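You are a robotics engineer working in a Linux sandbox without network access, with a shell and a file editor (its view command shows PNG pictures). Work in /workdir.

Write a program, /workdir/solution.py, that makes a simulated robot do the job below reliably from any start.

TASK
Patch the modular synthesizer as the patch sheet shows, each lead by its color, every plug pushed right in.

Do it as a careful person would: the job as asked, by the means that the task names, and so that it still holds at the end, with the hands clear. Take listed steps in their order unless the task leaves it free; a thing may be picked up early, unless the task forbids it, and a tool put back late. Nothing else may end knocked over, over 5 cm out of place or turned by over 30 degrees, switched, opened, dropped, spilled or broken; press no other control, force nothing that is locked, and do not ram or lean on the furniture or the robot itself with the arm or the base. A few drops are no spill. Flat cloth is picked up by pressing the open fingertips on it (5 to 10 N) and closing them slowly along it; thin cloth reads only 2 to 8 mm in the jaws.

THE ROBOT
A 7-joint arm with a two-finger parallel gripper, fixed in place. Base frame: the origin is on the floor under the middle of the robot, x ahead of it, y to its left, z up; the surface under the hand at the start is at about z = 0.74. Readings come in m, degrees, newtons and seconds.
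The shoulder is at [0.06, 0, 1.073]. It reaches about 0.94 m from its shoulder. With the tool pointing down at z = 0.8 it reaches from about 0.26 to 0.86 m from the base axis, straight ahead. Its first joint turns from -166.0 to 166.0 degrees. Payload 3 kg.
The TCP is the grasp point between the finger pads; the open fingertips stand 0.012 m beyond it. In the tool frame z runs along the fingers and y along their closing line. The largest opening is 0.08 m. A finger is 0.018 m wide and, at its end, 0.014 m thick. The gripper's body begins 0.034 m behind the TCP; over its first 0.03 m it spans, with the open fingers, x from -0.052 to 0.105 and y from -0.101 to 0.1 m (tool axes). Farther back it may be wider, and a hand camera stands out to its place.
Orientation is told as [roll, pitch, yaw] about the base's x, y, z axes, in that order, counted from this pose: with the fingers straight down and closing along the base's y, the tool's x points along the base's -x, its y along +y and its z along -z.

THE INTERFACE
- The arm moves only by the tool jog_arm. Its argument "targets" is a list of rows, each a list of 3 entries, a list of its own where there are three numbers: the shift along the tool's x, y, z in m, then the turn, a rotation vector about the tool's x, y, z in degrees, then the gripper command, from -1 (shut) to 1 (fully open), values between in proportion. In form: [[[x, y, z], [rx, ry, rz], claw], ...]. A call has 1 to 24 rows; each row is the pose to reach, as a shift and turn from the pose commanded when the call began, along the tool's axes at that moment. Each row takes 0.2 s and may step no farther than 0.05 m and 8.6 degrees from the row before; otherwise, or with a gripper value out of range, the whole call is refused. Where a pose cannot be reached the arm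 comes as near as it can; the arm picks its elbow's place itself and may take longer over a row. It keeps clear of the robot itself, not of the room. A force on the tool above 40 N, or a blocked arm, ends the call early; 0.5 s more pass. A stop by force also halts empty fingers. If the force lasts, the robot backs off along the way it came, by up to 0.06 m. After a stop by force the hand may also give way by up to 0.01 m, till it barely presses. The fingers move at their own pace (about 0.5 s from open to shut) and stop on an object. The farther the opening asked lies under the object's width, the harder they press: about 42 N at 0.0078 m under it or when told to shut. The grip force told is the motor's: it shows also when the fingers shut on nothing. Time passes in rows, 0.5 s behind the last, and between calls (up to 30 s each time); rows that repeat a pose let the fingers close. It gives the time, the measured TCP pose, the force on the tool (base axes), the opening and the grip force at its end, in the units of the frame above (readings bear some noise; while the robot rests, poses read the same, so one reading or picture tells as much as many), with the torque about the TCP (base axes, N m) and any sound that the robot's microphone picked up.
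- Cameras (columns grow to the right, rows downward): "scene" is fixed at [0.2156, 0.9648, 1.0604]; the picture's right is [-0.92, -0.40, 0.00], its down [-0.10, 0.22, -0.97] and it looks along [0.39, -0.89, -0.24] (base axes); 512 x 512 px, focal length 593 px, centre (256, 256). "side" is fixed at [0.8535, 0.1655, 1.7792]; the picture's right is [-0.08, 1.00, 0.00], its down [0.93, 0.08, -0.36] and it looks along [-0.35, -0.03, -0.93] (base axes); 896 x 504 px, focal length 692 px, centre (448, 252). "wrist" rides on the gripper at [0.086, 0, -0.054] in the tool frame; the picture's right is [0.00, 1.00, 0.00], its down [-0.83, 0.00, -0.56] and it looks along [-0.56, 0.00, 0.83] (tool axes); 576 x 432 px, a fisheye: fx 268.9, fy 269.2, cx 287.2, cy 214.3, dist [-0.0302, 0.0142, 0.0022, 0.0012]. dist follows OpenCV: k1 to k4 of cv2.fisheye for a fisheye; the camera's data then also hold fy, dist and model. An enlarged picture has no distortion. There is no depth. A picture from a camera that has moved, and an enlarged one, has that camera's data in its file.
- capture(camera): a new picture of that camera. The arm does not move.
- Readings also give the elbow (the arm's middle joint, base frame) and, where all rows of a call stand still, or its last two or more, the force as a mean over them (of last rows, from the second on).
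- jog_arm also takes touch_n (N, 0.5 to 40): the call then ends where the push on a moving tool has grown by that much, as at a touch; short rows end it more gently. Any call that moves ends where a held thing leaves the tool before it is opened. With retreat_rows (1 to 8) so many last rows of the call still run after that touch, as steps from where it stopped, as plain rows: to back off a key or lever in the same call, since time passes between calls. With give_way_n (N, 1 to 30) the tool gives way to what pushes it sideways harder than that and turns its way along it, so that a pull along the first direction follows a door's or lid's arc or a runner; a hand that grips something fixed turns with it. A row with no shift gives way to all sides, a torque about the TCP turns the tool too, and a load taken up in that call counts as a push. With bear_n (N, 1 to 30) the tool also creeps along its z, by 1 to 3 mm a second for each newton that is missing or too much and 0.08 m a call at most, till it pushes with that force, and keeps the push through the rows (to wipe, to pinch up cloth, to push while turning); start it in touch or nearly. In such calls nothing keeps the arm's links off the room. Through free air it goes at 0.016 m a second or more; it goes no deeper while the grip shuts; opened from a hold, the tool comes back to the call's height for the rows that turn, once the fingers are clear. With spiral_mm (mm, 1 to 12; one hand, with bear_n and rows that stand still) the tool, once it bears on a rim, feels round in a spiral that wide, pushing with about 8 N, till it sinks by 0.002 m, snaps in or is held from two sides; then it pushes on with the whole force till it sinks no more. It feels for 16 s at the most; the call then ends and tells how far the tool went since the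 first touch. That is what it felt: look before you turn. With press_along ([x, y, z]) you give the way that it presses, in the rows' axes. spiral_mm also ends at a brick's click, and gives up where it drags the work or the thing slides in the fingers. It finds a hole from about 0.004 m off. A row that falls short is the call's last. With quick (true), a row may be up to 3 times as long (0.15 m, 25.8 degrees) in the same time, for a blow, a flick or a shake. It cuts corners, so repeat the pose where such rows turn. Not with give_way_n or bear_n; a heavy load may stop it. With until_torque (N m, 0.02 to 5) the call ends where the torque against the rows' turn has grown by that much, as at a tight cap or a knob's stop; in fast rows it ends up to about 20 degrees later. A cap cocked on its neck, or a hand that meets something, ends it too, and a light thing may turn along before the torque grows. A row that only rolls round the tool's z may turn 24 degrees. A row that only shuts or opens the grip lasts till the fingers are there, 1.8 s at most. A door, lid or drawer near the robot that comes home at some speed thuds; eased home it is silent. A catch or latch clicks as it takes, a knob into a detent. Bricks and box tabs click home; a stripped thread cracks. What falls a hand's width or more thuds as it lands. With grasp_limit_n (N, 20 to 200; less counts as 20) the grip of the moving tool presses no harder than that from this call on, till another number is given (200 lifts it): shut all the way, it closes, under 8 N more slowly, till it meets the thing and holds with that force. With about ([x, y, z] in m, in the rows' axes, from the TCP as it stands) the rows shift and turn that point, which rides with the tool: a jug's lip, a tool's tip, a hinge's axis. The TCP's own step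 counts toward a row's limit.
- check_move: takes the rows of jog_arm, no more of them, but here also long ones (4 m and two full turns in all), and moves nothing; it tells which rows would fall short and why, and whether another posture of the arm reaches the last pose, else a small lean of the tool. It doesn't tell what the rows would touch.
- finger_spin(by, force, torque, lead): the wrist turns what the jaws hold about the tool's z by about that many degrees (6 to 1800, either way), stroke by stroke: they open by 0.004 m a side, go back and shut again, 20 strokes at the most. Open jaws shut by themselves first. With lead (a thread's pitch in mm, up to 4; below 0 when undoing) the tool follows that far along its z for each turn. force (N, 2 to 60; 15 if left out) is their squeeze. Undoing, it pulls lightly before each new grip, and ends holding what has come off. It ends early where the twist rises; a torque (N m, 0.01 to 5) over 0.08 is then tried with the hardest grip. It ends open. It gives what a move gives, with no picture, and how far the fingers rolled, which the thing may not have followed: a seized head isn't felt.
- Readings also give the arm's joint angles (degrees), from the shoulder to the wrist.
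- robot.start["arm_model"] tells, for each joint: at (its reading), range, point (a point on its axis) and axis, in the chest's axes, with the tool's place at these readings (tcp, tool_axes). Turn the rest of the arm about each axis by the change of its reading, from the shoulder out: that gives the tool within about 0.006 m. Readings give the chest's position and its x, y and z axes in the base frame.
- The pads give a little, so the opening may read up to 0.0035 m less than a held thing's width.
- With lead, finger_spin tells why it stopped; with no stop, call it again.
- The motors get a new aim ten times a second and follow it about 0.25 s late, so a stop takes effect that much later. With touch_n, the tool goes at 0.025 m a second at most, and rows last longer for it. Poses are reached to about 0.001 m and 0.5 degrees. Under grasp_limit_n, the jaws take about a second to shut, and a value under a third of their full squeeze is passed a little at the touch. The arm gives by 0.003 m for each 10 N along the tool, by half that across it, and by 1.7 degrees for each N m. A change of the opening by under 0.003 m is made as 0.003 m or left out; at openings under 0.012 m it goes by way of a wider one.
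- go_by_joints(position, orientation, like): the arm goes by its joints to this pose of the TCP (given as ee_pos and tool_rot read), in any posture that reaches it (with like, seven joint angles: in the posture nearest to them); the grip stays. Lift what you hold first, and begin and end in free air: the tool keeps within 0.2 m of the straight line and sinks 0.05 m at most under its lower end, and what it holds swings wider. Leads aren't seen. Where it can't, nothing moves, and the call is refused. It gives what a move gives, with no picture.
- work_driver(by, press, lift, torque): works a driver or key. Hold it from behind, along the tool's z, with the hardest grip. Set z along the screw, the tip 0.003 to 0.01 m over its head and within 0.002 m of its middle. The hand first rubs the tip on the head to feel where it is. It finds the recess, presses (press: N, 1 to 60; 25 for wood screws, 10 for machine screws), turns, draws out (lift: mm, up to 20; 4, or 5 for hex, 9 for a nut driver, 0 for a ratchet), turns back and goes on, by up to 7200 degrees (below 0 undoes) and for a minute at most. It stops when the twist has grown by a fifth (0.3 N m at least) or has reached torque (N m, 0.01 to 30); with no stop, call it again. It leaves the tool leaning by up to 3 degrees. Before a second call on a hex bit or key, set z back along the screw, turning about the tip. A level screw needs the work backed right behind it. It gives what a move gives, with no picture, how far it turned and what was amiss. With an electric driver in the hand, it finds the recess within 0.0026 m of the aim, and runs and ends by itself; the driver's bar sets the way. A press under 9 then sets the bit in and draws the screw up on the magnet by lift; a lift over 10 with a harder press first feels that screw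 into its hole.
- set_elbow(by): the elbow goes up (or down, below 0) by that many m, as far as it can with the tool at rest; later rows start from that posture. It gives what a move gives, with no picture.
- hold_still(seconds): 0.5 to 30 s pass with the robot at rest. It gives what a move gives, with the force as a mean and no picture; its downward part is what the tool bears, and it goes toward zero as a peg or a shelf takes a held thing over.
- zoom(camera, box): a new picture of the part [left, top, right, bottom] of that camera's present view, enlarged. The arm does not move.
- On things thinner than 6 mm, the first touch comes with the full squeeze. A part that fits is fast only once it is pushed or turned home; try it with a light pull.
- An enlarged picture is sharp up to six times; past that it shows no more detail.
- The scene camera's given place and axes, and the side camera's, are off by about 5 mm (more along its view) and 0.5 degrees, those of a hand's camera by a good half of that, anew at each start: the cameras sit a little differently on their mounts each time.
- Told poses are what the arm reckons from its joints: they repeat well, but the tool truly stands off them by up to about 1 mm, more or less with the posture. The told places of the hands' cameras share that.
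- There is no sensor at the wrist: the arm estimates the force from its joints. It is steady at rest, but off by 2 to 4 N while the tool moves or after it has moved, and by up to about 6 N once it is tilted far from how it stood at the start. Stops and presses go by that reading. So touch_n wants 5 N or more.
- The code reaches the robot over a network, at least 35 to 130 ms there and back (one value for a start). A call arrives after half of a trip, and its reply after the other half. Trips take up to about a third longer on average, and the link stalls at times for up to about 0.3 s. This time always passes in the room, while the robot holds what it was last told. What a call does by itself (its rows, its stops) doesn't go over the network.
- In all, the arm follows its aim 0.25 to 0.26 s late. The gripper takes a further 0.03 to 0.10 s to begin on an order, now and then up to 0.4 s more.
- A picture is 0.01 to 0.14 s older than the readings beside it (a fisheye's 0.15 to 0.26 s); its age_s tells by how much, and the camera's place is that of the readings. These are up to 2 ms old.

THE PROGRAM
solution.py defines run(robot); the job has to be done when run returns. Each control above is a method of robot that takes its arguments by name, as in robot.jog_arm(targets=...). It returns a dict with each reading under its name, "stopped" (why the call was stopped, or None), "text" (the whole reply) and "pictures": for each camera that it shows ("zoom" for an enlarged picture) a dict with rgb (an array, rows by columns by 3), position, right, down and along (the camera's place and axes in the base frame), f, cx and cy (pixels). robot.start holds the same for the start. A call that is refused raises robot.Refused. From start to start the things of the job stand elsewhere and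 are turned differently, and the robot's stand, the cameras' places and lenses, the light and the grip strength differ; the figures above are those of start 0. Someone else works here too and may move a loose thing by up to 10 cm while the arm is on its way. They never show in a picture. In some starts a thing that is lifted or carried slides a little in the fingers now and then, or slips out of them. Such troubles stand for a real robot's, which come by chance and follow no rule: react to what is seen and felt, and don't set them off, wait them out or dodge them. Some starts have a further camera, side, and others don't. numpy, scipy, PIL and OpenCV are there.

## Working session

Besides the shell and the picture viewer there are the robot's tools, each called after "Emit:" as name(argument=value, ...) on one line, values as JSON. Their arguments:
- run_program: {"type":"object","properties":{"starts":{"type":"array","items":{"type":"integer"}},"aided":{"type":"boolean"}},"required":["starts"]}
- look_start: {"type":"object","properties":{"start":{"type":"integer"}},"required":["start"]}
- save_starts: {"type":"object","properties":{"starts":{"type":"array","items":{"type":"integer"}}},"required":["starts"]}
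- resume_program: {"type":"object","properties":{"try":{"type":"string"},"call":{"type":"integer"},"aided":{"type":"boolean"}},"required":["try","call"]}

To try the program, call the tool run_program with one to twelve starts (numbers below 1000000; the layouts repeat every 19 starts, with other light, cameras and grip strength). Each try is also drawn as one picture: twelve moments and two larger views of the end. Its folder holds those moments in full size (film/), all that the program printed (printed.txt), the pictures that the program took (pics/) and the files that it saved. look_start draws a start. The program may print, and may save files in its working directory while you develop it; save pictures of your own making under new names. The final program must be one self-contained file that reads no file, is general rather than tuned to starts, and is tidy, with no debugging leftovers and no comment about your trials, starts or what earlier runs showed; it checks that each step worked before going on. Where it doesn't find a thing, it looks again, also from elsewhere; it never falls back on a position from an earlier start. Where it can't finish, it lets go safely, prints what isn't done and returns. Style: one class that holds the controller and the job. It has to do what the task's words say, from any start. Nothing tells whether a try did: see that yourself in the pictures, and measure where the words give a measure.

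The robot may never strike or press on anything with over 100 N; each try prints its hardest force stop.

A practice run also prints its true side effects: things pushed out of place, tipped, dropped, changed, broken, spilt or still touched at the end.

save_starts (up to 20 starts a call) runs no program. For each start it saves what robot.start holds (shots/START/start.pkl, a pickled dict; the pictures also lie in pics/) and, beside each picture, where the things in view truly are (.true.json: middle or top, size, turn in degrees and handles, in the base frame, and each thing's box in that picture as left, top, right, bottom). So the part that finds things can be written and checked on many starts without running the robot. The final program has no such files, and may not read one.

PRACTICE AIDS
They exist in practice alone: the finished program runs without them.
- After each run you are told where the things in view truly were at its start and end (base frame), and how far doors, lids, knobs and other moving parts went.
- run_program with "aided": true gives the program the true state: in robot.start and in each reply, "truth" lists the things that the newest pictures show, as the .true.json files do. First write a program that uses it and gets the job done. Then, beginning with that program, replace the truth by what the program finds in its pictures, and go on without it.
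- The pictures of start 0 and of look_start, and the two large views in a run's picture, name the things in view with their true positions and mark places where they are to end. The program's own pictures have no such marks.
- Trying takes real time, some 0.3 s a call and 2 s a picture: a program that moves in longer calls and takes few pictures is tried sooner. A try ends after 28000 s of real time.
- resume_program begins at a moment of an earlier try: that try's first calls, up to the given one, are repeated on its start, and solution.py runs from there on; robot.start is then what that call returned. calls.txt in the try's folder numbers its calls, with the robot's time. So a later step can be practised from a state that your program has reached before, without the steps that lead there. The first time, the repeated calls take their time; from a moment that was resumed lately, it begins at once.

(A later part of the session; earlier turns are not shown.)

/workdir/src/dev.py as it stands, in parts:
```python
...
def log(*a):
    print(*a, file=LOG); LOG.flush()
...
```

View /workdir/view/m.png

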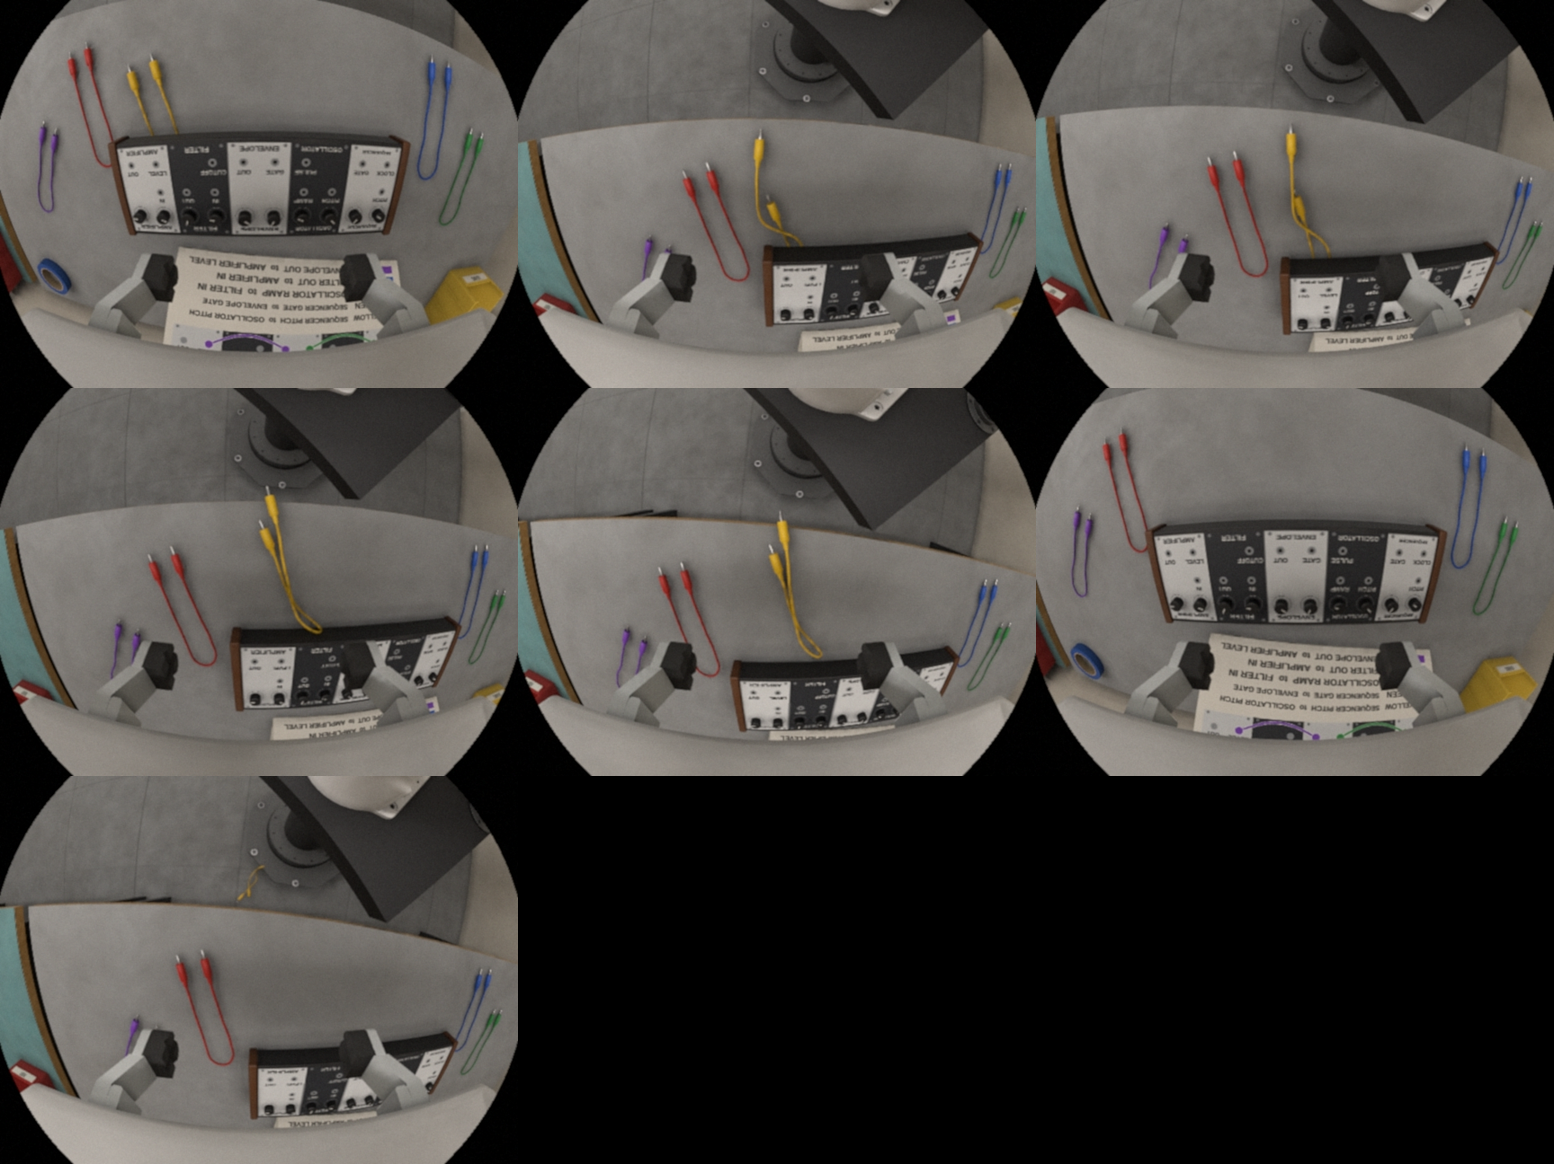

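```bash
cd /workdir; cat > t52.py <<'EOF'
import re, glob, numpy as np
rows = []
for run in sorted(glob.glob('runs/0[3-5]*_start*')):
    if int(run[5:8]) < 36: continue
    try: L = [l for l in open(run + '/log.txt') if not l.startswith('   [')]
    except OSError: continue
    for i, l in enumerate(L[:-1]):
        if l.startswith('find_plugs (') and L[i + 1].startswith('caught_at ('):
            P = re.findall(r"\[(-?\d+), (-?\d+), (-?\d+)\] hd(-?\d+) tl(-?\d+)", l)
            (u, v, _), vr, hid = eval(L[i + 1][10:])
            nxt = next((k for k in L[i + 2:] if k.startswith(('take', 'move_case', 'begin_lead'))), '')[:9]
            after = next((k for k in L[i + 2:] if k.startswith('caught_at')), '')[10:].strip()[-8:]
            if len(P) == 2:
                d = 0
                for a, b, c, hd, tl in np.array(P, float):
                    t = np.array([a, b]) / 1000 + 0.02 * np.array([np.cos(np.radians(hd)), np.sin(np.radians(hd))])
                    d += min(np.hypot(t[0] - u, t[1] - w) for w in vr)
                rows.append((0.336 - d, hid, run[5:], round(vr[1] - vr[0], 3), u, nxt, after, [p[0] for p in P]))
            else: print('one plug', run[5:], P, hid, nxt)
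for r in sorted(rows)[:45]: print(round(r[0], 3), *r[1:])
print(len(rows)); print(np.percentile([r[0] - r[1] for r in rows], [0, 10, 25, 50, 75, 90, 100]).round(3))
EOF
python3 t52.py
```

```text
one plug 039_start53 [('-200', '-211', '-40', '-29', '3')] 0.128 take ('pu
one plug 040_start72 [('-225', '-212', '-40', '0', '-2')] 0.104 take ('pu
one plug 040_start72 [('-209', '-218', '-21', '-7', '-16')] 0.04 take TROU
one plug 040_start72 [('-209', '-218', '-21', '-6', '-16')] 0.033 take TROU
one plug 040_start72 [('-208', '-218', '-21', '-6', '-16')] 0.034 take TROU
one plug 042_start89 [('-118', '-211', '-31', '26', '30')] 0.131 move_case
one plug 051_start108 [('-203', '-151', '-40', '22', '1')] 0.122 move_case
0.01 0.088 051_start108 0.011 -0.077 take ('ye None ['-230', '-273']
0.057 0.034 042_start106 0.047 -0.076 take ('bl None ['-238', '-220']
0.059 0.035 042_start87 0.047 -0.076 take ('bl None ['-239', '-214']
0.06 0.102 042_start91 0.003 -0.011 take ('pu None ['-155', '-146']
0.061 0.039 051_start98 0.027 -0.053 take ('ye None ['-209', '-210']
0.061 0.039 036_start41 0.026 -0.053 take ('ye None ['-209', '-210']
0.062 0.031 042_start106 0.052 -0.076 take ('bl None ['-206', '-207']
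0.063 0.038 043_start79 0.027 -0.054 take ('ye None ['-210', '-209']
0.063 0.038 039_start60 0.027 -0.054 take ('ye None ['-209', '-210']
0.066 0.034 042_start84 0.052 -0.076 take ('ye None ['-198', '-206']
0.066 0.033 042_start65 0.052 -0.076 take ('ye None ['-200', '-208']
0.076 0.029 040_start72 0.003 -0.074 take ('pu None ['-225', '-222']
0.086 0.071 042_start76 0.019 -0.076 take ('ye None ['-165', '-235']
0.088 0.074 051_start95 0.019 -0.076 take ('ye None ['-164', '-234']
0.091 0.074 039_start57 0.019 -0.076 take ('ye None ['-164', '-229']
0.098 0.074 042_start106 0.062 -0.076 take ('bl , 0.034) ['-200', '-204']
0.1 0.076 042_start87 0.062 -0.076 take ('bl , 0.035) ['-196', '-204']
0.102 0.032 040_start72 0.003 -0.065 take ('pu , 0.029) ['-200', '-202']
0.102 0.081 042_start68 0.063 -0.076 take ('bl None ['-206', '-204']
0.102 0.085 040_start68 0.058 -0.059 take ('bl , 0.095) ['-192', '-190']
0.105 0.065 042_start74 0.015 0.071 take ('ye None ['-43', '-56']
0.118 0.095 040_start68 0.043 -0.046 move_case , 0.105) ['-171', '-162']
0.121 0.101 042_start87 0.064 -0.076 take ('bl None ['-192', '-200']
0.125 0.159 042_start89 0.03 -0.076 take ('ye , 0.131) ['-156', '-241']
0.126 0.14 040_start70 0.031 -0.076 take ('ye None ['-156', '-242']
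0.126 0.16 051_start108 0.031 -0.076 take ('ye , 0.122) ['-156', '-241']
0.127 0.107 040_start68 0.064 -0.076 move_case , 0.085) ['-198', '-192']
0.128 0.09 040_start74 0.029 0.083 move_case None ['13', '-11']
0.128 0.105 040_start68 0.044 -0.053 move_case , 0.106) ['-165', '-171']
0.128 0.106 040_start68 0.045 -0.053 move_case , 0.132) ['-165', '-171']
0.129 0.105 040_start68 0.045 -0.054 move_case , 0.131) ['-171', '-166']
0.155 0.111 036_start47 0.052 -0.076 take ('gr None ['-197', '-129']
0.156 0.14 042_start84 0.086 -0.076 take ('gr None ['-191', '-176']
0.165 0.129 042_start76 0.059 -0.076 take ('ye , 0.071) ['-165', '-184']
0.165 0.115 040_start74 0.012 0.024 take ('ye ], 0.08) ['-66', '-59']
0.166 0.13 051_start95 0.058 -0.076 take ('ye , 0.074) ['-165', '-183']
0.167 0.103 036_start40 0.094 -0.076 move_case None ['-173', '-173']
0.167 0.132 039_start57 0.058 -0.076 take ('ye , 0.074) ['-164', '-183']
0.173 0.157 051_start99 0.081 -0.076 take ('ye None ['-178', '-176']
0.174 0.151 040_start69 0.045 -0.076 move_case None ['-165', '-180']
0.176 0.151 051_start107 0.046 -0.076 move_case None ['-165', '-179']
0.177 0.151 036_start50 0.046 -0.076 move_case None ['-164', '-179']
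0.177 0.151 042_start88 0.047 -0.076 move_case None ['-164', '-179']
0.177 0.155 042_start89 0.025 -0.076 move_case , 0.159) ['-127', '-214']
0.177 0.153 051_start108 0.026 -0.076 move_case ], 0.16) ['-127', '-215']
78
[-0.078  0.015  0.016  0.023  0.039  0.229  0.233]
```

```bash
cd /workdir; wc -l src/*.py; cat mk.sh; cat src/p7_job.py
```

```text
    97 src/dev.py
   192 src/p0_head.py
   234 src/p1_arm.py
    90 src/p2_cam.py
   247 src/p3_synth.py
   260 src/p4_plug.py
   248 src/p5_hand.py
   212 src/p6_insert.py
   245 src/p7_job.py
     4 src/p9_tail.py
     1 src/x0.py
    14 src/x1.py
    11 src/x2.py
    31 src/x3.py
    14 src/x4.py
    12 src/x5.py
    33 src/x6.py
    25 src/x7.py
    21 src/x8.py
     8 src/x9.py
  1999 total
#!/bin/bash
# mk.sh            -> clean solution;  mk.sh x.py -> solution with dev harness and x.py
cd /workdir/src
cat p[0-8]_*.py | sed -e :a -e '/^\n*$/{$d;N;ba' -e '}' > ../main.py; cat p9_tail.py >> ../main.py
if [ $# -gt 0 ]; then cat ../main.py dev.py "$@" > ../solution.py; else cp ../main.py ../solution.py; fi
python3 -m py_compile ../solution.py
    # ------------------------------------------------------------------ the job

    def pull_out(self, colour, plugs, pinch, outward, hidden):
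        """Pulls a lead some way out from under the case, as straight as the arm allows."""
        side = np.sign(self.to_panel(pinch)[1])
        plugs = sorted(plugs, key=lambda plug: np.linalg.norm(self.tail(plug) - pinch)
                       + 0.5 * side * self.to_panel(self.tail(plug))[1])
        for share, turn, rise, plug in itertools.product((1, 0.6), (0, 0.35, -0.35, 0.7, -0.7), (0.25, 0.5), plugs):
            length = np.linalg.norm(self.tail(plug) - pinch) + share * min(max(hidden, 0.03) + 0.02, 0.11)
            way = Rotation.from_rotvec(-side * turn * self.UP).apply(outward) * np.cos(rise) + self.UP * np.sin(rise)
            pull = pinch + length * way - self.tail(plug)
            goals = [self.grasp_pose(plug, lean) for lean in (0.0, 0.7)]
            if any(self.plan([(position + pull, axes)])[1] > 0.22 for position, axes in goals):
                other = plugs[0] if plug is plugs[-1] else plugs[-1]
                spots = self.parking_spots(colour, self.middle(plug) + pull * (1, 1, 0), self.middle(other))
                if self.shift(colour, plug, self.ready(spots[:2]), pull):
                    return
        raise self.Trouble("no way was found to pull it from under the case")

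    def free_lead(self, colour, plugs, entries, hidden):
        """One step toward freeing a lead that runs under the case.

        Where a foot or a cheek holds the lead, the case is pushed off it. Otherwise the lead is pulled,
        and a corner that comes along with it is lifted back.
        """
        pinch = entries.mean(0)
        inward = self.unit((pinch - np.mean([self.middle(plug) for plug in plugs], axis=0)) * (1, 1, 0))
        u, v, _ = self.to_panel(pinch)
        side = np.sign(v)
        foot = self.from_panel(self.FRONT_FOOT[0], self.FRONT_FOOT[1] * side) - pinch
        in_loop = not self.pulls[colour] and abs(np.cross(inward, foot)[2]) < 0.025 and foot @ inward < hidden / 2
        depth = self.CASE_HALF[1] - min(side * self.to_panel(np.r_[entries, entries + inward * hidden / 2])[:, 1])
        self.note_home()
        pushed_off = side * self.to_panel(self.case_home[:3])[1] > 0.02
        self.pulls[colour] += 1
        if in_loop or (self.snags.pop(colour, 0) or pushed_off) and depth < 0.07:
            self.move_case(side, np.clip(depth + 0.006, 0.025, 0.08))
        elif self.way_home() and self.way_home()[2] > 0 and not pushed_off:
            self.move_case(*self.way_home())
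        else:
            outward = -inward if u < -0.06 else self.unit(np.array([-0.4, side, 0])) @ self.panel_axes()
            self.pull_out(colour, plugs, pinch, outward, hidden)

    def restore_case(self, colour, plugs):
        """Drags a freed lead off the case's own place or, once it is off, puts the case back there."""
        points, masks = self.trace_lead(colour)
        back_home = self.case_home[:3] - self.case[:3]
        aside = back_home @ self.panel_axes()[1]
        if abs(aside) > 0.02 and (self.case_distance(points[masks[colour]] - back_home) < 0.005).any():
            side = np.sign(aside)
            outer = max(side * self.to_panel(self.middle(plug))[1] for plug in plugs)
            spots = self.parking_spots(colour, self.from_panel(-0.19, side * (outer - 0.33), -self.CASE_HEIGHT))
            plug = min(plugs, key=lambda plug: np.linalg.norm(self.middle(plug) - spots[0]))
            if np.linalg.norm(self.middle(plug) - spots[0]) > 0.08 and self.shift(colour, plug, self.ready(spots)):
                return
        self.put_case_back()

    def begin_lead(self, colour, jacks, troubles):
        """One step toward a lead's first plug: frees the lead, lays a plug ready or pushes it in."""
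        plugs, crowding = self.find_plugs(colour, 2)
        caught = self.pulls[colour] < 8 + 4 * self.snags[colour] and self.caught_at(colour)
        if caught:
            return self.free_lead(colour, plugs, *caught)
        if self.way_home():
            return self.restore_case(colour, plugs)
        choices = sorted(zip(plugs, plugs[::-1], crowding), reverse=troubles % 2 == 1, key=lambda choice: (
            abs(choice[2]) - min(self.case_distance(self.middle(choice[0])), 0.12)))
        jacks = sorted(jacks, key=lambda name: self.JACKS[name][1])
        for plug, other, crowded in choices:
            left = np.cross(plug[1], self.middle(other) - self.middle(plug))[2] >= 0
            jack = jacks[0 if left else 1]
            way = abs(crowded) < 0.04 and self.plan_insertion(plug, jack, side=1 if left else -1)
            if way:
                return self.insert(colour, plug, jack, way)
        moves = []
        for plug, other, crowded in choices:
            middle, away = self.middle(plug), -0.09 * np.sign(round(crowded, 1)) * np.cross(self.UP, plug[1])
            spots = self.parking_spots(colour, middle + away, self.middle(other), middle)
            moves.append(((spots[0] - middle - away / 2) @ away < 0, plug, self.ready(spots)))
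        for _, plug, spots in sorted(moves, key=lambda move: move[0]):
            if self.shift(colour, plug, (spot for spot in spots if self.plan_insertion(spot, jacks[0]))):
                return None
        return self.stir(colour)

    def finish_lead(self, colour, jacks):
        """One step toward a lead's second plug: lays it ready or pushes it in."""
        if self.way_home():
            return self.put_case_back()
        jack, first = sorted(jacks, key=lambda name: name in self.seated)
        try:
            (plug,), (crowded,) = self.find_plugs(colour, 1)
        except self.Trouble:
            return self.stir(colour)
        if self.from_edge(self.middle(plug)) < 0.01:
            return self.stir(colour)
        way = abs(crowded) < 0.04 and self.plan_insertion(plug, jack, first)
        if way:
            return self.insert(colour, plug, jack, way)
        self.shifts[colour] += 1
        near = self.from_panel(-0.145, self.JACKS[first][1], -self.CASE_HEIGHT)
        leaning = self.ready(self.parking_spots(colour, near, gap=0.06)[:3], self.LEANING)
        flat = self.ready(self.parking_spots(colour, near, self.middle(plug), gap=0.11))
        spots = flat + leaning if self.shifts[colour] % 3 == 0 else leaning + flat
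        spots.sort(key=lambda spot: not self.plan_insertion(spot, jack, first))
        if not (self.shift(colour, plug, spots[:4], high=True) or self.shift(colour, plug, flat)):
            self.stir(colour)
        return None

    def moves_of_loose_lead(self, colour):
        """Bits of a lying cable and where to lay them: back from the table's edge, or else aside."""
        place = self.last_seen[colour]
        self.look_at(place, 0.32, self.case[3], 0.4)
        self.overview = self.capture()
        piece = not self.caught_at(colour) and self.cable_piece(colour)
        if not piece:
            return []
        middle = self.middle(piece)
        if self.from_edge(middle) < 0.03:
            spots = self.parking_spots(colour, middle + 0.1 * self.panel_axes()[0], gap=0.06)[:2]
            return [(piece, [self.lying(spot, self.case[3] + turn) for spot in spots for turn in (1.4, -1.4)], True)]
        spots = self.parking_spots(colour, middle + 0.1 * self.unit(middle - place), middle, place)
        return [(piece, self.ready(spots), False)]

    def moves_of_seated_lead(self, colour, jack):
        """Bits of a cable in the air and where to let go of them, so that its loose plug lands before the case.

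        A lead that hangs over the table's edge is lifted till it is clear of that; another is drawn to the front.
        """
        self.note_home()
        points, lengths = self.cable_in_air(colour, jack)
        inside = self.from_edge(points)
        hanging = (inside < 0.015).sum() > 12
        usable = inside > 0.01 if hanging else np.linalg.norm(points - self.last_seen[colour], axis=1) > 0.04
        back, hole, moves = self.panel_axes()[0], self.from_panel(*self.JACKS[jack]), []
        for piece, length in self.cable_pieces(points, lengths, usable):
            if hanging:
                height = np.clip(self.LEAD - length - 0.06, 0.04, length - 0.01) - self.CASE_HEIGHT
                goals = [self.from_panel(u, self.JACKS[jack][1], height) for u in (-0.085, -0.1)]
                axis = piece[1]
            else:
                goals = [hole - np.clip(min(length - 0.01, self.from_edge(hole) - 0.06), 0.11, 0.17) * back]
                axis = self.unit(self.unit(piece[1] * (1, 1, 0)) + back)
            moves.append((piece, [(goal - self.HOLD * axis, axis) for goal in goals], False))
        return moves

    def stir(self, colour):
        """Takes a lead by its cable and lays it anew."""
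        self.last_seen.setdefault(colour, self.from_panel(-0.14, 0, -self.CASE_HEIGHT))
        jack = next((jack for jack, held in self.seated.items() if held == colour), None)
        moves = self.moves_of_seated_lead(colour, jack) if jack else self.moves_of_loose_lead(colour)
        if not any(self.shift(colour, piece, spots, high=high, by_cable=True) for piece, spots, high in moves):
            raise self.Trouble("no way was found to take its cable")
        if jack:
            self.last_seen[colour] = self.from_panel(-0.15, self.JACKS[jack][1], -self.CASE_HEIGHT)

    def recover(self):
        """Takes a held plug back to where it was picked up, and lifts the hand clear."""
        if self.trail and self.state["opening"] > 0.001:
            try:
                for pose, joints in self.trail[:0:-1]:
                    self.glide(pose, joints)
                self.lay_down(self.trail[0][0])
            except self.Trouble:
                self.jog(self.trail[0][0][0] + 0.01 * self.UP, step=0.01, touch_n=10)
        self.trail = []
        self.set_opening(max(self.opening, self.GAP))
        self.jog(np.r_[self.pose[0][:2], max(self.pose[0][2], self.TABLE_Z + 0.14)])

    def attempt(self, colour, step, *arguments):
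        """Runs a step and clears up after it if it goes wrong; tells whether it worked."""
        try:
            step(*arguments)
            return True
        except (self.Trouble, self.robot.Refused) as trouble:
            print(f"{colour} lead: {trouble}" if colour else trouble)
            self.snags[colour] += isinstance(trouble, self.Snag)
            self.recover()
            return False

    def advance(self, colour, jacks, troubles):
        """The next step for a lead."""
        self.check_case()
        if any(jack in self.seated for jack in jacks):
            self.finish_lead(colour, jacks)
        else:
            self.begin_lead(colour, jacks, troubles)

    def patch_lead(self, colour, jacks):
        """Works on a lead until both its plugs are in, or too much has gone wrong."""
        troubles = 0
        for _ in range(16):
            if troubles == 4 or all(jack in self.seated for jack in jacks):
                return
            if not self.attempt(colour, self.advance, colour, jacks, troubles):
                troubles += 1
                if troubles % 2 == 0:
                    self.attempt(colour, self.stir, colour)

    def patch_row(self, patch):
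        """Patches some leads and looks all plugs over, again and again while something is amiss."""
        for _ in range(3):
            for colour, jacks in patch.items():
                self.patch_lead(colour, jacks)
                if self.case_home is not None:
                    self.attempt(colour, self.put_case_back)
            self.sure.clear()
            self.attempt(None, self.check_case)
            for jack, colour in list(self.seated.items()):
                self.attempt(colour, self.make_sure, jack)
            if all(jack in self.seated for jacks in patch.values() for jack in jacks):
                return

    def survey(self):
        """Finds the synthesizer, reads the sheet and notes where the leads lie."""
        self.find_case()
        self.calibrate()
        patch = self.read_sheet()
        for v in (0.33, -0.33):
            place = self.from_panel(-0.07, v, -self.CASE_HEIGHT)
            self.look_at(place, 0.36, self.case[3], 0.3)
            picture = self.capture()
            for colour in patch:
                spots = [spot for spot in self.plug_spots(picture, colour, place) if self.to_panel(spot)[0] < 0.08]
                if len(spots) >= 2:
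                    self.last_seen[colour] = np.median(spots, axis=0)
        return patch

    def run(self):
        """The job: the back row of jacks first, since plugs in the front row would be in the hand's way."""
        for _ in range(3):
            try:
                patch = self.survey()
                break
            except (self.Trouble, self.robot.Refused) as trouble:
                print(trouble)
        else:
            print("Not done: no lead is patched.")
            return
        order = sorted(patch, key=lambda colour: abs(self.to_panel(self.last_seen.get(colour, self.case[:3]))[1]))
        rows = {colour: min(self.JACKS[jack][0] for jack in patch[colour]) for colour in order}
        for row in sorted(set(rows.values()), reverse=True):
            self.patch_row({colour: patch[colour] for colour in order if rows[colour] == row})
        self.attempt(None, self.check_case)
        missing = [f"{colour} plug in {jack}" for colour in patch for jack in patch[colour] if jack not in self.sure]
        print("Not done: " + ", ".join(missing) if missing else "All leads are patched.")
```

```bash
cd /workdir; cat src/p0_head.py; cat t52.py; cat ed.py
```

```text
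"""Patches a modular synthesizer as its patch sheet shows.

Lengths are in metres and angles in radians. The panel frame has its origin in the middle of the
front panel, u toward the back of the case, v to its left and h up. A plug's pose is the middle
of its barrel's front face and the unit axis from there to the tail.
"""
import collections
import contextlib
import itertools

import cv2
import numpy as np
from scipy import ndimage
from scipy.optimize import least_squares, minimize
from scipy.sparse.csgraph import dijkstra
from scipy.spatial.distance import cdist
from scipy.spatial.transform import Rotation


class Patcher:
    """The controller and the job."""

    UP = np.array([0.0, 0.0, 1.0])
    TOOL_DOWN = np.diag([-1.0, 1.0, -1.0])
    TABLE_Z = 0.74

    CASE_HALF = np.array([0.074, 0.205])
    CASE_HEIGHT = 0.047
    FRONT_FOOT = (-0.05, 0.17)
    CHEEK = 0.1975
    MODULE_WIDTH = 0.076
    JACKS = {
        "SEQUENCER PITCH": (0.0, 0.171), "SEQUENCER CLOCK": (-0.04, 0.171),
        "SEQUENCER GATE": (-0.04, 0.133), "OSCILLATOR PITCH": (0.0, 0.095),
        "OSCILLATOR RAMP": (0.0, 0.057), "OSCILLATOR PULSE": (-0.04, 0.057),
        "ENVELOPE GATE": (-0.04, 0.019), "ENVELOPE OUT": (-0.04, -0.019),
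        "FILTER IN": (0.0, -0.057), "FILTER CUTOFF": (-0.04, -0.057),
        "FILTER OUT": (0.0, -0.095), "AMPLIFIER IN": (0.0, -0.133),
        "AMPLIFIER LEVEL": (-0.04, -0.133), "AMPLIFIER OUT": (-0.04, -0.171),
    }

    HUES = {"red": 2, "yellow": 46, "green": 129, "blue": 224, "purple": 269}

    DIAGRAM_SCALE = 1.05
    DIAGRAM_HEIGHT = 0.13
    SHEET_LEAN = np.radians(30)
    SHEET_BOX = ((-0.2, -0.215, -0.1), (0.105, 0.215, 0.0))

    # A plug's outline as (distance behind the barrel's front face, radius).
    PROFILE = np.array([(s, 6.0) for s in (1.5, 3, 4.5, 6, 10, 14, 18, 21, 23)]
                       + [(25, 5.55), (26, 5.1), (27, 4.65), (29.5, 3.43), (31.5, 3.21), (33.5, 2.99),
                          (35.5, 2.77)]) / 1000
    BARREL = 0.006
    PIN = 0.014
    TAIL = 0.037
    LEAD = 0.41     # a lead's length without its pins
    HOLD = 0.017    # how far behind the front face the pads take the barrel
    OVER = 0.065    # how high over a grasp the hand takes its last look
    HANG = 0.345    # how high a plug has to be held for the rest of its lead to hang free
    LEANING = 0.47  # the tilt of a plug that stands on its pin, held up by the arch of its cable
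    GAP = 0.023     # the opening with which the fingers pass a plug
    LOOP = 0.08     # how high over the panel a patched lead rises when it lies back
    ARCH = 0.14     # and when it stands up

    # Points on the hull of the hand and wrist, without the fingers, in the tool frame.
    HAND = np.array(
        [(x, y, z) for x, z in ((-0.02, -0.034), (0.0, -0.034), (0.02, -0.034), (-0.024, -0.06), (0.024, -0.06),
                                (-0.03, -0.09), (0.03, -0.09)) for y in np.linspace(-0.1, 0.1, 26)]
        + [(x, y, z) for x, z in ((-0.052, -0.043), (-0.052, -0.066), (-0.052, -0.09), (0.05, -0.065),
                                  (0.074, -0.062), (0.098, -0.046), (0.111, -0.066))
           for y in (-0.017, 0.0, 0.017)]
        + [(r * np.cos(a), r * np.sin(a), z) for r, z in ((0.044, -0.107), (0.055, -0.15), (0.06, -0.21))
           for a in np.arange(8) * np.pi / 4])
    MAST = np.array([-0.16, 0.17])

    class Trouble(Exception):
        """A step that did not work."""

    class Snag(Trouble):
        """A lead that is held fast."""

    def __init__(self, robot):
        self.robot = robot
        self.state = robot.start
        self.opening = robot.start["opening"]
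        self.lens = dict(robot.start["pictures"]["wrist"], screws=np.zeros((7, 6)))
        self.errors = np.zeros(13)  # of the wrist camera's place and axes, in its own axes, and of the joint angles
        self.calibrated = False
        self.white = np.ones(3)     # the colour of grey things in the wrist camera
        self.case = None            # x, y, z and heading of the panel frame
        self.sheet = None           # origin and axes of the diagram on the sheet
        self.edge = None            # outward normal and offset of the table's front edge
        self.seated = {}            # jack name -> colour of the plug in it
        self.firm = set()           # the jacks whose plugs have snapped in or borne the hardest push
        self.sure = set()           # the jacks whose plugs have also been seen to be right in
        self.case_home = None       # the panel frame before the steps that may have moved the case
        self.case_left = np.zeros(4)    # how far from that place the case was left
        self.last_seen = {}         # colour -> where its loose plugs lay
        self.overview = None        # the last wide picture of loose plugs
        self.pulls = collections.Counter()      # colour -> tries to get its lead from under the case
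        self.shifts = collections.Counter()     # colour -> how often its second plug was laid anew
        self.snags = collections.Counter()      # colour -> how often its lead did not come along
        self.barred = collections.deque(maxlen=4)   # postures that the arm could not get to
        self.snaps = 0              # how many snaps have been heard
        self.trail = []             # the poses and postures through which the held plug has come

        model = robot.start["arm_model"]
        chest = np.array(robot.start["chest axes"]).T
        origin = np.array(robot.start["chest position"])
        self.joint_zero = np.radians(model["at"])
        self.joint_range = np.radians(model["range"])
        self.joint_points = np.array(model["point"]) @ chest.T + origin
        self.joint_axes = self.unit(np.array(model["axis"]) @ chest.T)
        self.tool_zero = (chest @ model["tcp"] + origin, chest @ np.array(model["tool_axes"]).T)
        self.random = np.random.default_rng(0)
        self.seeds = self.random.uniform(*self.joint_range.T, (200, 7))
        self.seeds[:, 1:3] = self.seeds[:, 1:3] * 0.5 + (0.5, 0)

    # ------------------------------------------------------------------ geometry

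    @staticmethod
    def unit(vectors):
        return vectors / np.maximum(np.linalg.norm(vectors, axis=-1, keepdims=True), 1e-12)

    @staticmethod
    def level(heading):
        """The level unit vector with that heading."""
        return np.array([np.cos(heading), np.sin(heading), 0.0])

    @classmethod
    def attitude(cls, heading, pitch=0.0, roll=0.0):
        """Tool axes; a positive pitch leans the wrist toward the heading, away from the camera."""
        return Rotation.from_euler("xyz", [roll, pitch, heading]).as_matrix() @ cls.TOOL_DOWN

    @staticmethod
    def between(first, last, step, turn):
        """Evenly spaced poses after the first one, up to the last."""
        shift = last[0] - first[0]
        spin = Rotation.from_matrix(first[1].T @ last[1]).as_rotvec()
        count = int(np.ceil(max(np.linalg.norm(shift) / step, np.linalg.norm(spin) / turn, 1e-6)))
        return [(first[0] + shift * k / count, first[1] @ Rotation.from_rotvec(spin * k / count).as_matrix())
                for k in range(1, count + 1)]

    def panel_axes(self, case=None):
        heading = (self.case if case is None else case)[3]
        return np.array([self.level(heading), self.level(heading + np.pi / 2), self.UP])

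    def from_panel(self, u, v, h=0.0, case=None):
        case = self.case if case is None else case
        return case[:3] + np.stack(np.broadcast_arrays(u, v, h), -1) @ self.panel_axes(case)

    def to_panel(self, points):
        return (points - self.case[:3]) @ self.panel_axes().T

    @staticmethod
    def box_distance(points, low, high):
        outside = np.maximum(np.subtract(low, points), np.subtract(points, high))
        return np.linalg.norm(np.maximum(outside, 0), axis=-1) + np.minimum(outside.max(-1), 0)

    def case_distance(self, points):
        """Level distance of points from the case."""
        return self.box_distance(self.to_panel(points)[..., :2], -self.CASE_HALF, self.CASE_HALF)

    def sheet_distance(self, points):
        """Distance of points from the sheet or, until that is found, from where it may stand."""
        if self.sheet is None:
            return self.box_distance(self.to_panel(points), (0.15, -0.4, -1), (1, 0.4, 0.25))
        return self.box_distance((points - self.sheet[0]) @ self.sheet[1].T, *self.SHEET_BOX)

    def clearance(self, points, loops=0.0):
        """Distance of points from the case, its knobs, the seated plugs and the sheet.

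        With loops, the room that the patched leads take up counts too, up to that height.
        """
        if self.case is None:
            return points[..., 2] - (self.TABLE_Z + 0.2)
        local = self.to_panel(points)
        boxes = [((*-self.CASE_HALF, -1), (*self.CASE_HALF, 0.003)), ((0.025, -0.19, -1), (0.045, 0.19, 0.014))]
        for u, v in map(self.JACKS.get, self.seated):
            boxes.append(((u, v - 0.01, -1), (0.15, v + 0.01, loops)) if loops else
                         ((u - 0.005, v - 0.005, -1), (u + 0.005, v + 0.005, 0.04)))
        return np.min([self.box_distance(local, *box) for box in boxes] + [self.sheet_distance(points)], axis=0)

    def hand_clearance(self, position, axes, loops=0.0):
        """Least distance of the hand from the things; the fingertips alone may be at a top."""
        fingers = [(x, side * (self.GAP / 2 + width), z) for x in (-0.009, 0.009) for side in (-1, 1)
                   for width, z in ((0.0, 0.012), (0.014, 0.012), (0.019, -0.015))]
        points = np.asarray(position)[..., None, :] + np.r_[self.HAND, fingers] @ np.swapaxes(axes, -1, -2)
        points[..., len(self.HAND):, 2] += 0.005
        over_table = points[..., 2].min(-1) - self.TABLE_Z
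        return np.minimum(self.clearance(points, loops).min(-1), over_table)

import re, glob, numpy as np
rows = []
for run in sorted(glob.glob('runs/0[3-5]*_start*')):
    if int(run[5:8]) < 36: continue
    try: L = [l for l in open(run + '/log.txt') if not l.startswith('   [')]
    except OSError: continue
    for i, l in enumerate(L[:-1]):
        if l.startswith('find_plugs (') and L[i + 1].startswith('caught_at ('):
            P = re.findall(r"\[(-?\d+), (-?\d+), (-?\d+)\] hd(-?\d+) tl(-?\d+)", l)
            (u, v, _), vr, hid = eval(L[i + 1][10:])
            nxt = next((k for k in L[i + 2:] if k.startswith(('take', 'move_case', 'begin_lead'))), '')[:9]
            after = next((k for k in L[i + 2:] if k.startswith('caught_at')), '')[10:].strip()[-8:]
            if len(P) == 2:
                d = 0
                for a, b, c, hd, tl in np.array(P, float):
                    t = np.array([a, b]) / 1000 + 0.02 * np.array([np.cos(np.radians(hd)), np.sin(np.radians(hd))])
                    d += min(np.hypot(t[0] - u, t[1] - w) for w in vr)
                rows.append((0.336 - d, hid, run[5:], round(vr[1] - vr[0], 3), u, nxt, after, [p[0] for p in P]))
            else: print('one plug', run[5:], P, hid, nxt)
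for r in sorted(rows)[:45]: print(round(r[0], 3), *r[1:])
print(len(rows)); print(np.percentile([r[0] - r[1] for r in rows], [0, 10, 25, 50, 75, 90, 100]).round(3))
def sub(p,a,b,n=1):
    s=open(p).read(); assert a in s,(p,a); open(p,'w').write(s.replace(a,b))
def cut(p,a,b,new):
    s=open(p).read(); i=s.index(a); j=s.index(b,i) if b else len(s); open(p,'w').write(s[:i]+new+s[j:])
H,A,C,S,G,D,I,J=('/workdir/src/'+f+'.py' for f in 'p0_head p1_arm p2_cam p3_synth p4_plug p5_hand p6_insert p7_job'.split())
DEV='/workdir/src/dev.py'
```

```bash
cd /workdir; cat src/p4_plug.py
```

```text
    # ------------------------------------------------------------------ seeing plugs

    def outline(self, front, axis, eye):
        """Points on the outline of a plug's coloured body as it is seen from the eye."""
        sight = eye - front
        toward = self.unit(sight - (sight @ axis) * axis)
        side = np.cross(axis, toward)
        along, radius = self.PROFILE.T[..., None]
        lean = radius / (sight @ toward)
        middle = front + along * axis + radius * lean * toward
        angle = np.radians([20, 35, 50, 62, 118, 130, 145, 160])[:, None]
        rim = front + 0.005 * (np.cos(angle) * side + np.sin(angle) * toward * np.sign(sight @ axis))
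        return np.r_[middle + radius * side, middle - radius * side, rim]

    def outside(self, picture, colour, points):
        """How far points are seen outside the patches of a colour, and the size of a pixel there."""
        if colour not in picture:
            mask = self.colour_mask(picture["rgb"], colour)
            depth = ndimage.distance_transform_edt(~mask) - ndimage.distance_transform_edt(mask)
            picture[colour] = cv2.GaussianBlur((depth - 0.5 * np.sign(depth)).astype(np.float32), (0, 0), 1)
        size = (points - picture["position"]) @ picture["along"] / picture["f"]
        pixels = np.moveaxis(self.project(picture, points), -1, 0)[::-1]
        return ndimage.map_coordinates(picture[colour], pixels, order=1, mode="nearest") * size, size

    def fit_plug(self, pictures, colour, guess, spread, side=None):
        """Fits a plug's pose to its outlines; also tells the share of the outline that agrees.

        spread is how far the guess may be off: along the axis, sideways, in the third direction,
        and in angle toward these two.
        """
        front, axis = guess
        side = self.unit(np.cross(self.UP, axis) if side is None else side - (side @ axis) * axis)
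        frame = np.array([axis, side, np.cross(axis, side)])
        eyes = [self.camera_frame(picture)[0] for picture in pictures]

        def pose(change):
            change = change[:5] * spread
            turned = self.unit(axis + change[3:] @ frame[1:])
            return front + change[:3] @ frame + self.HOLD * (axis - turned), turned

        def misses(change):
            gaps = [self.outside(picture, colour, self.outline(*pose(change), eye))
                    for picture, eye in zip(pictures, eyes)]
            return np.concatenate([gap - 0.5 * change[5] * size for gap, size in gaps])

        def costs(change, scale):
            gaps = misses(change)
            return np.r_[np.sign(gaps) * np.sqrt(np.log1p((gaps / scale) ** 2)) / 0.7, change]

        grain = 0.00005 + 0.7 * max(self.outside(picture, colour, front[None])[1][0] for picture in pictures)
        change = np.zeros(6)
        for scale in (0.002, 0.0007, 1.5 * grain):
            change = least_squares(costs, change, args=(scale,), method="lm", diff_step=1e-4, max_nfev=200).x
        return pose(change), float(np.mean(np.abs(misses(change)) < min(0.0002 + 2 * grain, 0.0008)))

    def top_view(self, picture, middle, half, cell=0.001):
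        """A grid of points at the height of lying plugs, their colours, and which of them are in view."""
        x, y = np.mgrid[-half:half:cell, -half:half:cell]
        points = np.stack([middle[0] + x, middle[1] + y, np.full_like(x, self.TABLE_Z + self.BARREL)], -1)
        return points, self.rectify(picture, points), self.in_view(picture, points, 2)

    def at_height(self, picture, points, z):
        """Where the lines of sight to points pass that height."""
        eye = self.camera_frame(picture)[0]
        return eye + (points - eye) * (eye[2] - z) / (eye[2] - points[..., 2:])

    @staticmethod
    def long_axis(points):
        """The middle of a cloud of points and the direction in which it is longest."""
        return points.mean(0), np.linalg.svd(points - points.mean(0), full_matrices=False)[2][0]

    def seated_plugs(self, colour):
        """Points along the seated plugs of a colour."""
        return [self.from_panel(*self.JACKS[jack], h) for jack, held in self.seated.items() if held == colour
                for h in (0.005, 0.015, 0.025)]

    def plug_spots(self, picture, colour, middle):
        """The middles of the thick patches of a colour that may be loose plugs."""
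        points, rgb, seen = self.top_view(picture, middle, 0.3)
        depth = ndimage.distance_transform_edt(self.colour_mask(rgb, colour, 2) & seen)
        labels, _ = ndimage.label(depth > 3.7)
        spots = []
        for label, window in enumerate(ndimage.find_objects(labels), 1):
            inside = labels[window] == label
            core = points[window][inside]
            if not (15 < len(core) < 1500 and 4.5 < depth[window][inside].max() < 14):
                continue
            centre = core.mean(0)
            u, v, _ = self.to_panel(centre)
            printed = self.sheet_distance(np.linspace(centre, picture["position"], 40)).min() < 0.01
            if self.from_edge(centre) > -0.03 and u < 0.22 and abs(v) < 0.65 and not printed and not any(
                    np.linalg.norm(self.at_height(picture, centre, plug[2]) - plug) < 0.009
                    for plug in self.seated_plugs(colour)):
                spots.append(centre)
        return spots

    def zoom_plug(self, centre):
        return self.zoom(centre + 0.04 * np.r_[np.eye(3), -np.eye(3)])

    def fit_either_way(self, pictures, colour, centre, axis):
        fits = [self.fit_plug(pictures, colour, (centre - 0.013 * way, way), (0.005, 0.005, 0.005, 0.4, 0.4))
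                for way in (axis, -axis)]
        return max(fits, key=lambda fit: fit[1])

    def halves(self, core):
        """A cloud of points and, if it is too wide for one plug, its halves both ways."""
        offsets = core - core.mean(0)
        offsets = offsets @ np.linalg.svd(offsets, full_matrices=False)[2].T
        if offsets[:, 1].std() < 0.003:
            return [core]
        return [core] + [core[side * offsets[:, k] > 0] for k in (0, 1) for side in (1, -1)]

    def measure_plugs(self, picture, colour, centre):
        """The plugs that a thick patch shows, however they lie, found by looking from two more sides."""
        aim = self.at_height(picture, centre, self.TABLE_Z + 0.025)
        pictures = [picture]
        for turn in (0.7, -0.7):
            self.look_at(aim, 0.24, self.case[3] + turn, 0.05)
            pictures.append(self.zoom(aim + 0.05 * np.r_[np.eye(3), -np.eye(3)]))
        x, y, z = np.mgrid[-0.021:0.021:0.0015, -0.021:0.021:0.0015, 0.002:0.1:0.0015]
        points = self.at_height(picture, centre, self.TABLE_Z + z[..., None]) + np.stack([x, y, 0 * z], -1)
        gaps = np.sort([self.outside(view, colour, points)[0] for view in pictures], axis=0)
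        loose = np.min([np.linalg.norm(points - p, axis=-1) for p in self.seated_plugs(colour)] or [1], 0) > 0.012
        fits = []
        for gap in gaps[-1], gaps[-2]:      # one of the views may be hidden
            labels, count = ndimage.label((gap < -0.0037) & loose)
            for label in range(1, count + 1):
                core = points[labels == label]
                views = [view for view in pictures if self.outside(view, colour, core)[0].mean() < -0.002]
                if len(core) > 20 and len(views) > 1 and np.hypot(x, y)[labels == label].min() < 0.009:
                    fits += [self.fit_either_way(views, colour, *self.long_axis(part)) for part in self.halves(core)]
            fits.sort(key=lambda fit: -fit[1])
            if fits and fits[0][1] > 0.7:
                return [plug for plug, share in fits if share >= min(fits[0][1], 0.85)]
        return []

    def crowded(self, picture, plug):
        """How much of the room for a finger beside a plug other leads take up; below zero if on its right."""
        front, axis = plug
        along, across = np.mgrid[-11:12, -27:28] * 0.001
        side = self.unit(np.cross(self.UP, axis))
        rgb = self.rectify(picture, front + (self.HOLD + along)[..., None] * axis + across[..., None] * side)
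        taken = np.any([self.colour_mask(rgb, colour, 2) for colour in self.HUES], axis=0)
        return max(taken[across > 0.0095].mean(), -taken[across < -0.0095].mean(), key=abs)

    def find_plugs(self, colour, count):
        """One or more loose plugs of a colour, and how crowded each is."""
        views = [(self.from_panel(u, v, -self.CASE_HEIGHT), pitch) for u, v, pitch in (
            (-0.12, 0, 0.2), (-0.05, -0.33, 0.3), (-0.05, 0.33, 0.3), (-0.08, -0.12, -0.1), (-0.08, 0.12, -0.1),
            (0.05, -0.45, 0.3), (0.05, 0.45, 0.3), (0.07, 0, 0.55))]
        if colour in self.last_seen:
            views.insert(0, (self.last_seen[colour] + 0.02 * self.panel_axes()[0], 0.25))
        for place, pitch in views:
            plugs, crowding = [], []
            try:
                self.look_at(place, 0.32, self.case[3], pitch)
                wide = self.capture()
                spots = sorted(self.plug_spots(wide, colour, place), key=lambda spot: np.linalg.norm(spot - place))
                if spots and colour not in self.last_seen:
                    self.last_seen[colour] = spots[0]
                for spot, picture in [(spot, self.zoom_plug(spot)) for spot in spots[:count + 1]]:
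                    for plug in self.measure_plugs(picture, colour, spot) if len(plugs) < count else []:
                        if all(np.linalg.norm(self.middle(plug) - self.middle(p)) > 0.01 for p in plugs):
                            plugs.append(plug)
                            crowding.append(self.crowded(picture, plug))
            except self.Trouble:
                pass
            if plugs:
                self.last_seen[colour] = np.mean([self.middle(plug) for plug in plugs], axis=0)
                self.overview = wide
                return plugs[:count], crowding[:count]
        raise self.Trouble("no loose plug was found")

    def trace_lead(self, colour):
        """A grid of points round a lead in the overview, and which of them each colour covers."""
        points, rgb, seen = self.top_view(self.overview, self.last_seen[colour], 0.25)
        seen &= self.case_distance(points) > 0
        seen &= self.case_distance(self.at_height(self.overview, points, self.case[2])) > 0
        masks = {}
        for each in self.HUES:
            labels, _ = ndimage.label(self.colour_mask(rgb, each, 2, 0.13) & seen, np.ones((3, 3)))
            masks[each] = (labels > 0) & (np.bincount(labels.ravel())[labels] > 60)
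        return points, masks

    def caught_at(self, colour):
        """The points at which a lead goes under the case, and how much of it is there; None if it lies clear."""
        points, masks = self.trace_lead(colour)
        on_table = masks[colour] & (self.from_edge(points) > 0.008)
        outlines, _ = cv2.findContours(on_table.astype(np.uint8), cv2.RETR_LIST, cv2.CHAIN_APPROX_NONE)
        hidden = self.LEAD - sum(cv2.arcLength(cv2.approxPolyDP(line, 2, True), True) for line in outlines) / 2000
        points = points[on_table]
        tops = self.at_height(self.overview, points, self.case[2])
        touching = np.minimum(self.case_distance(points), self.case_distance(tops)) < 0.004
        if touching.any() and (hidden > 0.028 or self.snags[colour]):
            return points[touching], hidden
        return None

    def cable_piece(self, colour):
        """A bit of a lead's cable with room beside it, posed like a plug; or None.

        It lies near the table's edge if the lead hangs over that, and else near a plug.
        """
        points, masks = self.trace_lead(colour)
        inside = self.from_edge(points)
        if (masks[colour] & (inside < -0.002)).sum() > 10:
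            off = 3 * inside
        else:
            from_plug = ndimage.distance_transform_edt(ndimage.distance_transform_edt(masks[colour]) < 4) / 1000
            off = np.where(from_plug > 0.03, 0.7 * np.abs(from_plug - 0.06), 1)
        taken = ndimage.uniform_filter(np.any(list(masks.values()), axis=0).astype(float), 45)
        usable = masks[colour] & (off < 1) & (self.case_distance(points) > 0.03) & (inside > 0.012)
        if not usable.any():
            return None
        best = points[usable][np.argmin((taken + off)[usable])]
        middle, axis = self.long_axis(points[masks[colour] & (np.linalg.norm(points - best, axis=-1) < 0.01)])
        axis = axis if axis @ self.panel_axes()[0] > 0 else -axis
        return self.lying(middle, np.arctan2(axis[1], axis[0]))

    def cable_in_air(self, colour, jack):
        """Points in the lead of a seated plug, and the least length of cable between each and that plug."""
        place, seated = self.last_seen[colour], self.from_panel(*self.JACKS[jack], self.TAIL)
        x, y, z = np.mgrid[-0.21:0.21:0.002, -0.21:0.21:0.002, 0.002:0.16:0.002].reshape(3, -1)
        points = np.c_[place[0] + x, place[1] + y, self.TABLE_Z + z]
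        for turn, pitch in ((0.7, 0.3), (0.0, -0.1), (-0.7, 0.3)):
            self.look_at((place + seated) / 2, 0.27, self.case[3] + turn, pitch)
            picture = self.capture()
            points = points[self.in_view(picture, points)]
            points = points[self.outside(picture, colour, points)[0] < 0]
        points = points[self.sheet_distance(points) > 0.02]
        points = np.r_[[seated], points[::1 + len(points) // 2500]]
        gaps = cdist(points, points)
        hops = gaps * np.maximum(1, gaps / 0.007) ** 2     # long hops are dear, so that the way follows the cable
        _, before = dijkstra(hops, indices=0, return_predecessors=True)
        lengths, step = np.zeros(len(points)), np.arange(len(points))
        while step.any():
            lengths += gaps[step, np.maximum(before[step], 0)]
            step = np.maximum(before[step], 0)
        return points, lengths

    def cable_pieces(self, points, lengths, usable):
        """Bits of a cable that can be taken, from the loose end on, each posed like a plug and with its length."""
        usable = usable & (self.clearance(points) > 0.008) & (lengths > 0.12)
        pieces = []
        for point, length in zip(points[usable][np.argsort(-lengths[usable])], np.sort(lengths[usable])[::-1]):
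            near = np.linalg.norm(points - point, axis=1) < 0.012
            if near.sum() > 12 and all(np.linalg.norm(self.middle(piece) - point) > 0.015 for piece, _ in pieces):
                middle, axis = self.long_axis(points[near])
                axis = axis if (points[near] - middle) @ axis @ lengths[near] < 0 else -axis
                pieces.append(((middle - self.HOLD * axis, axis), length))
        return sorted(pieces, key=lambda piece: abs(piece[0][1][2]) > 0.7)

    def stands_in(self, colour, jack):
        """How far a plug of that colour stands proud of a jack, None if none is seen in it; and the picture."""
        spot = self.from_panel(*self.JACKS[jack])
        picture = self.zoom(spot + np.outer((-0.02, 0.05), self.UP))
        side = np.cross(self.UP, spot - picture["position"])
        (front, _), share = self.fit_plug([picture], colour, (spot, self.UP), (0.004, 0.001, 0.0003, 0.01, 0.005), side)
        proud = front[2] - spot[2]
        return proud if share > 0.5 and proud > -0.003 else None, picture
```

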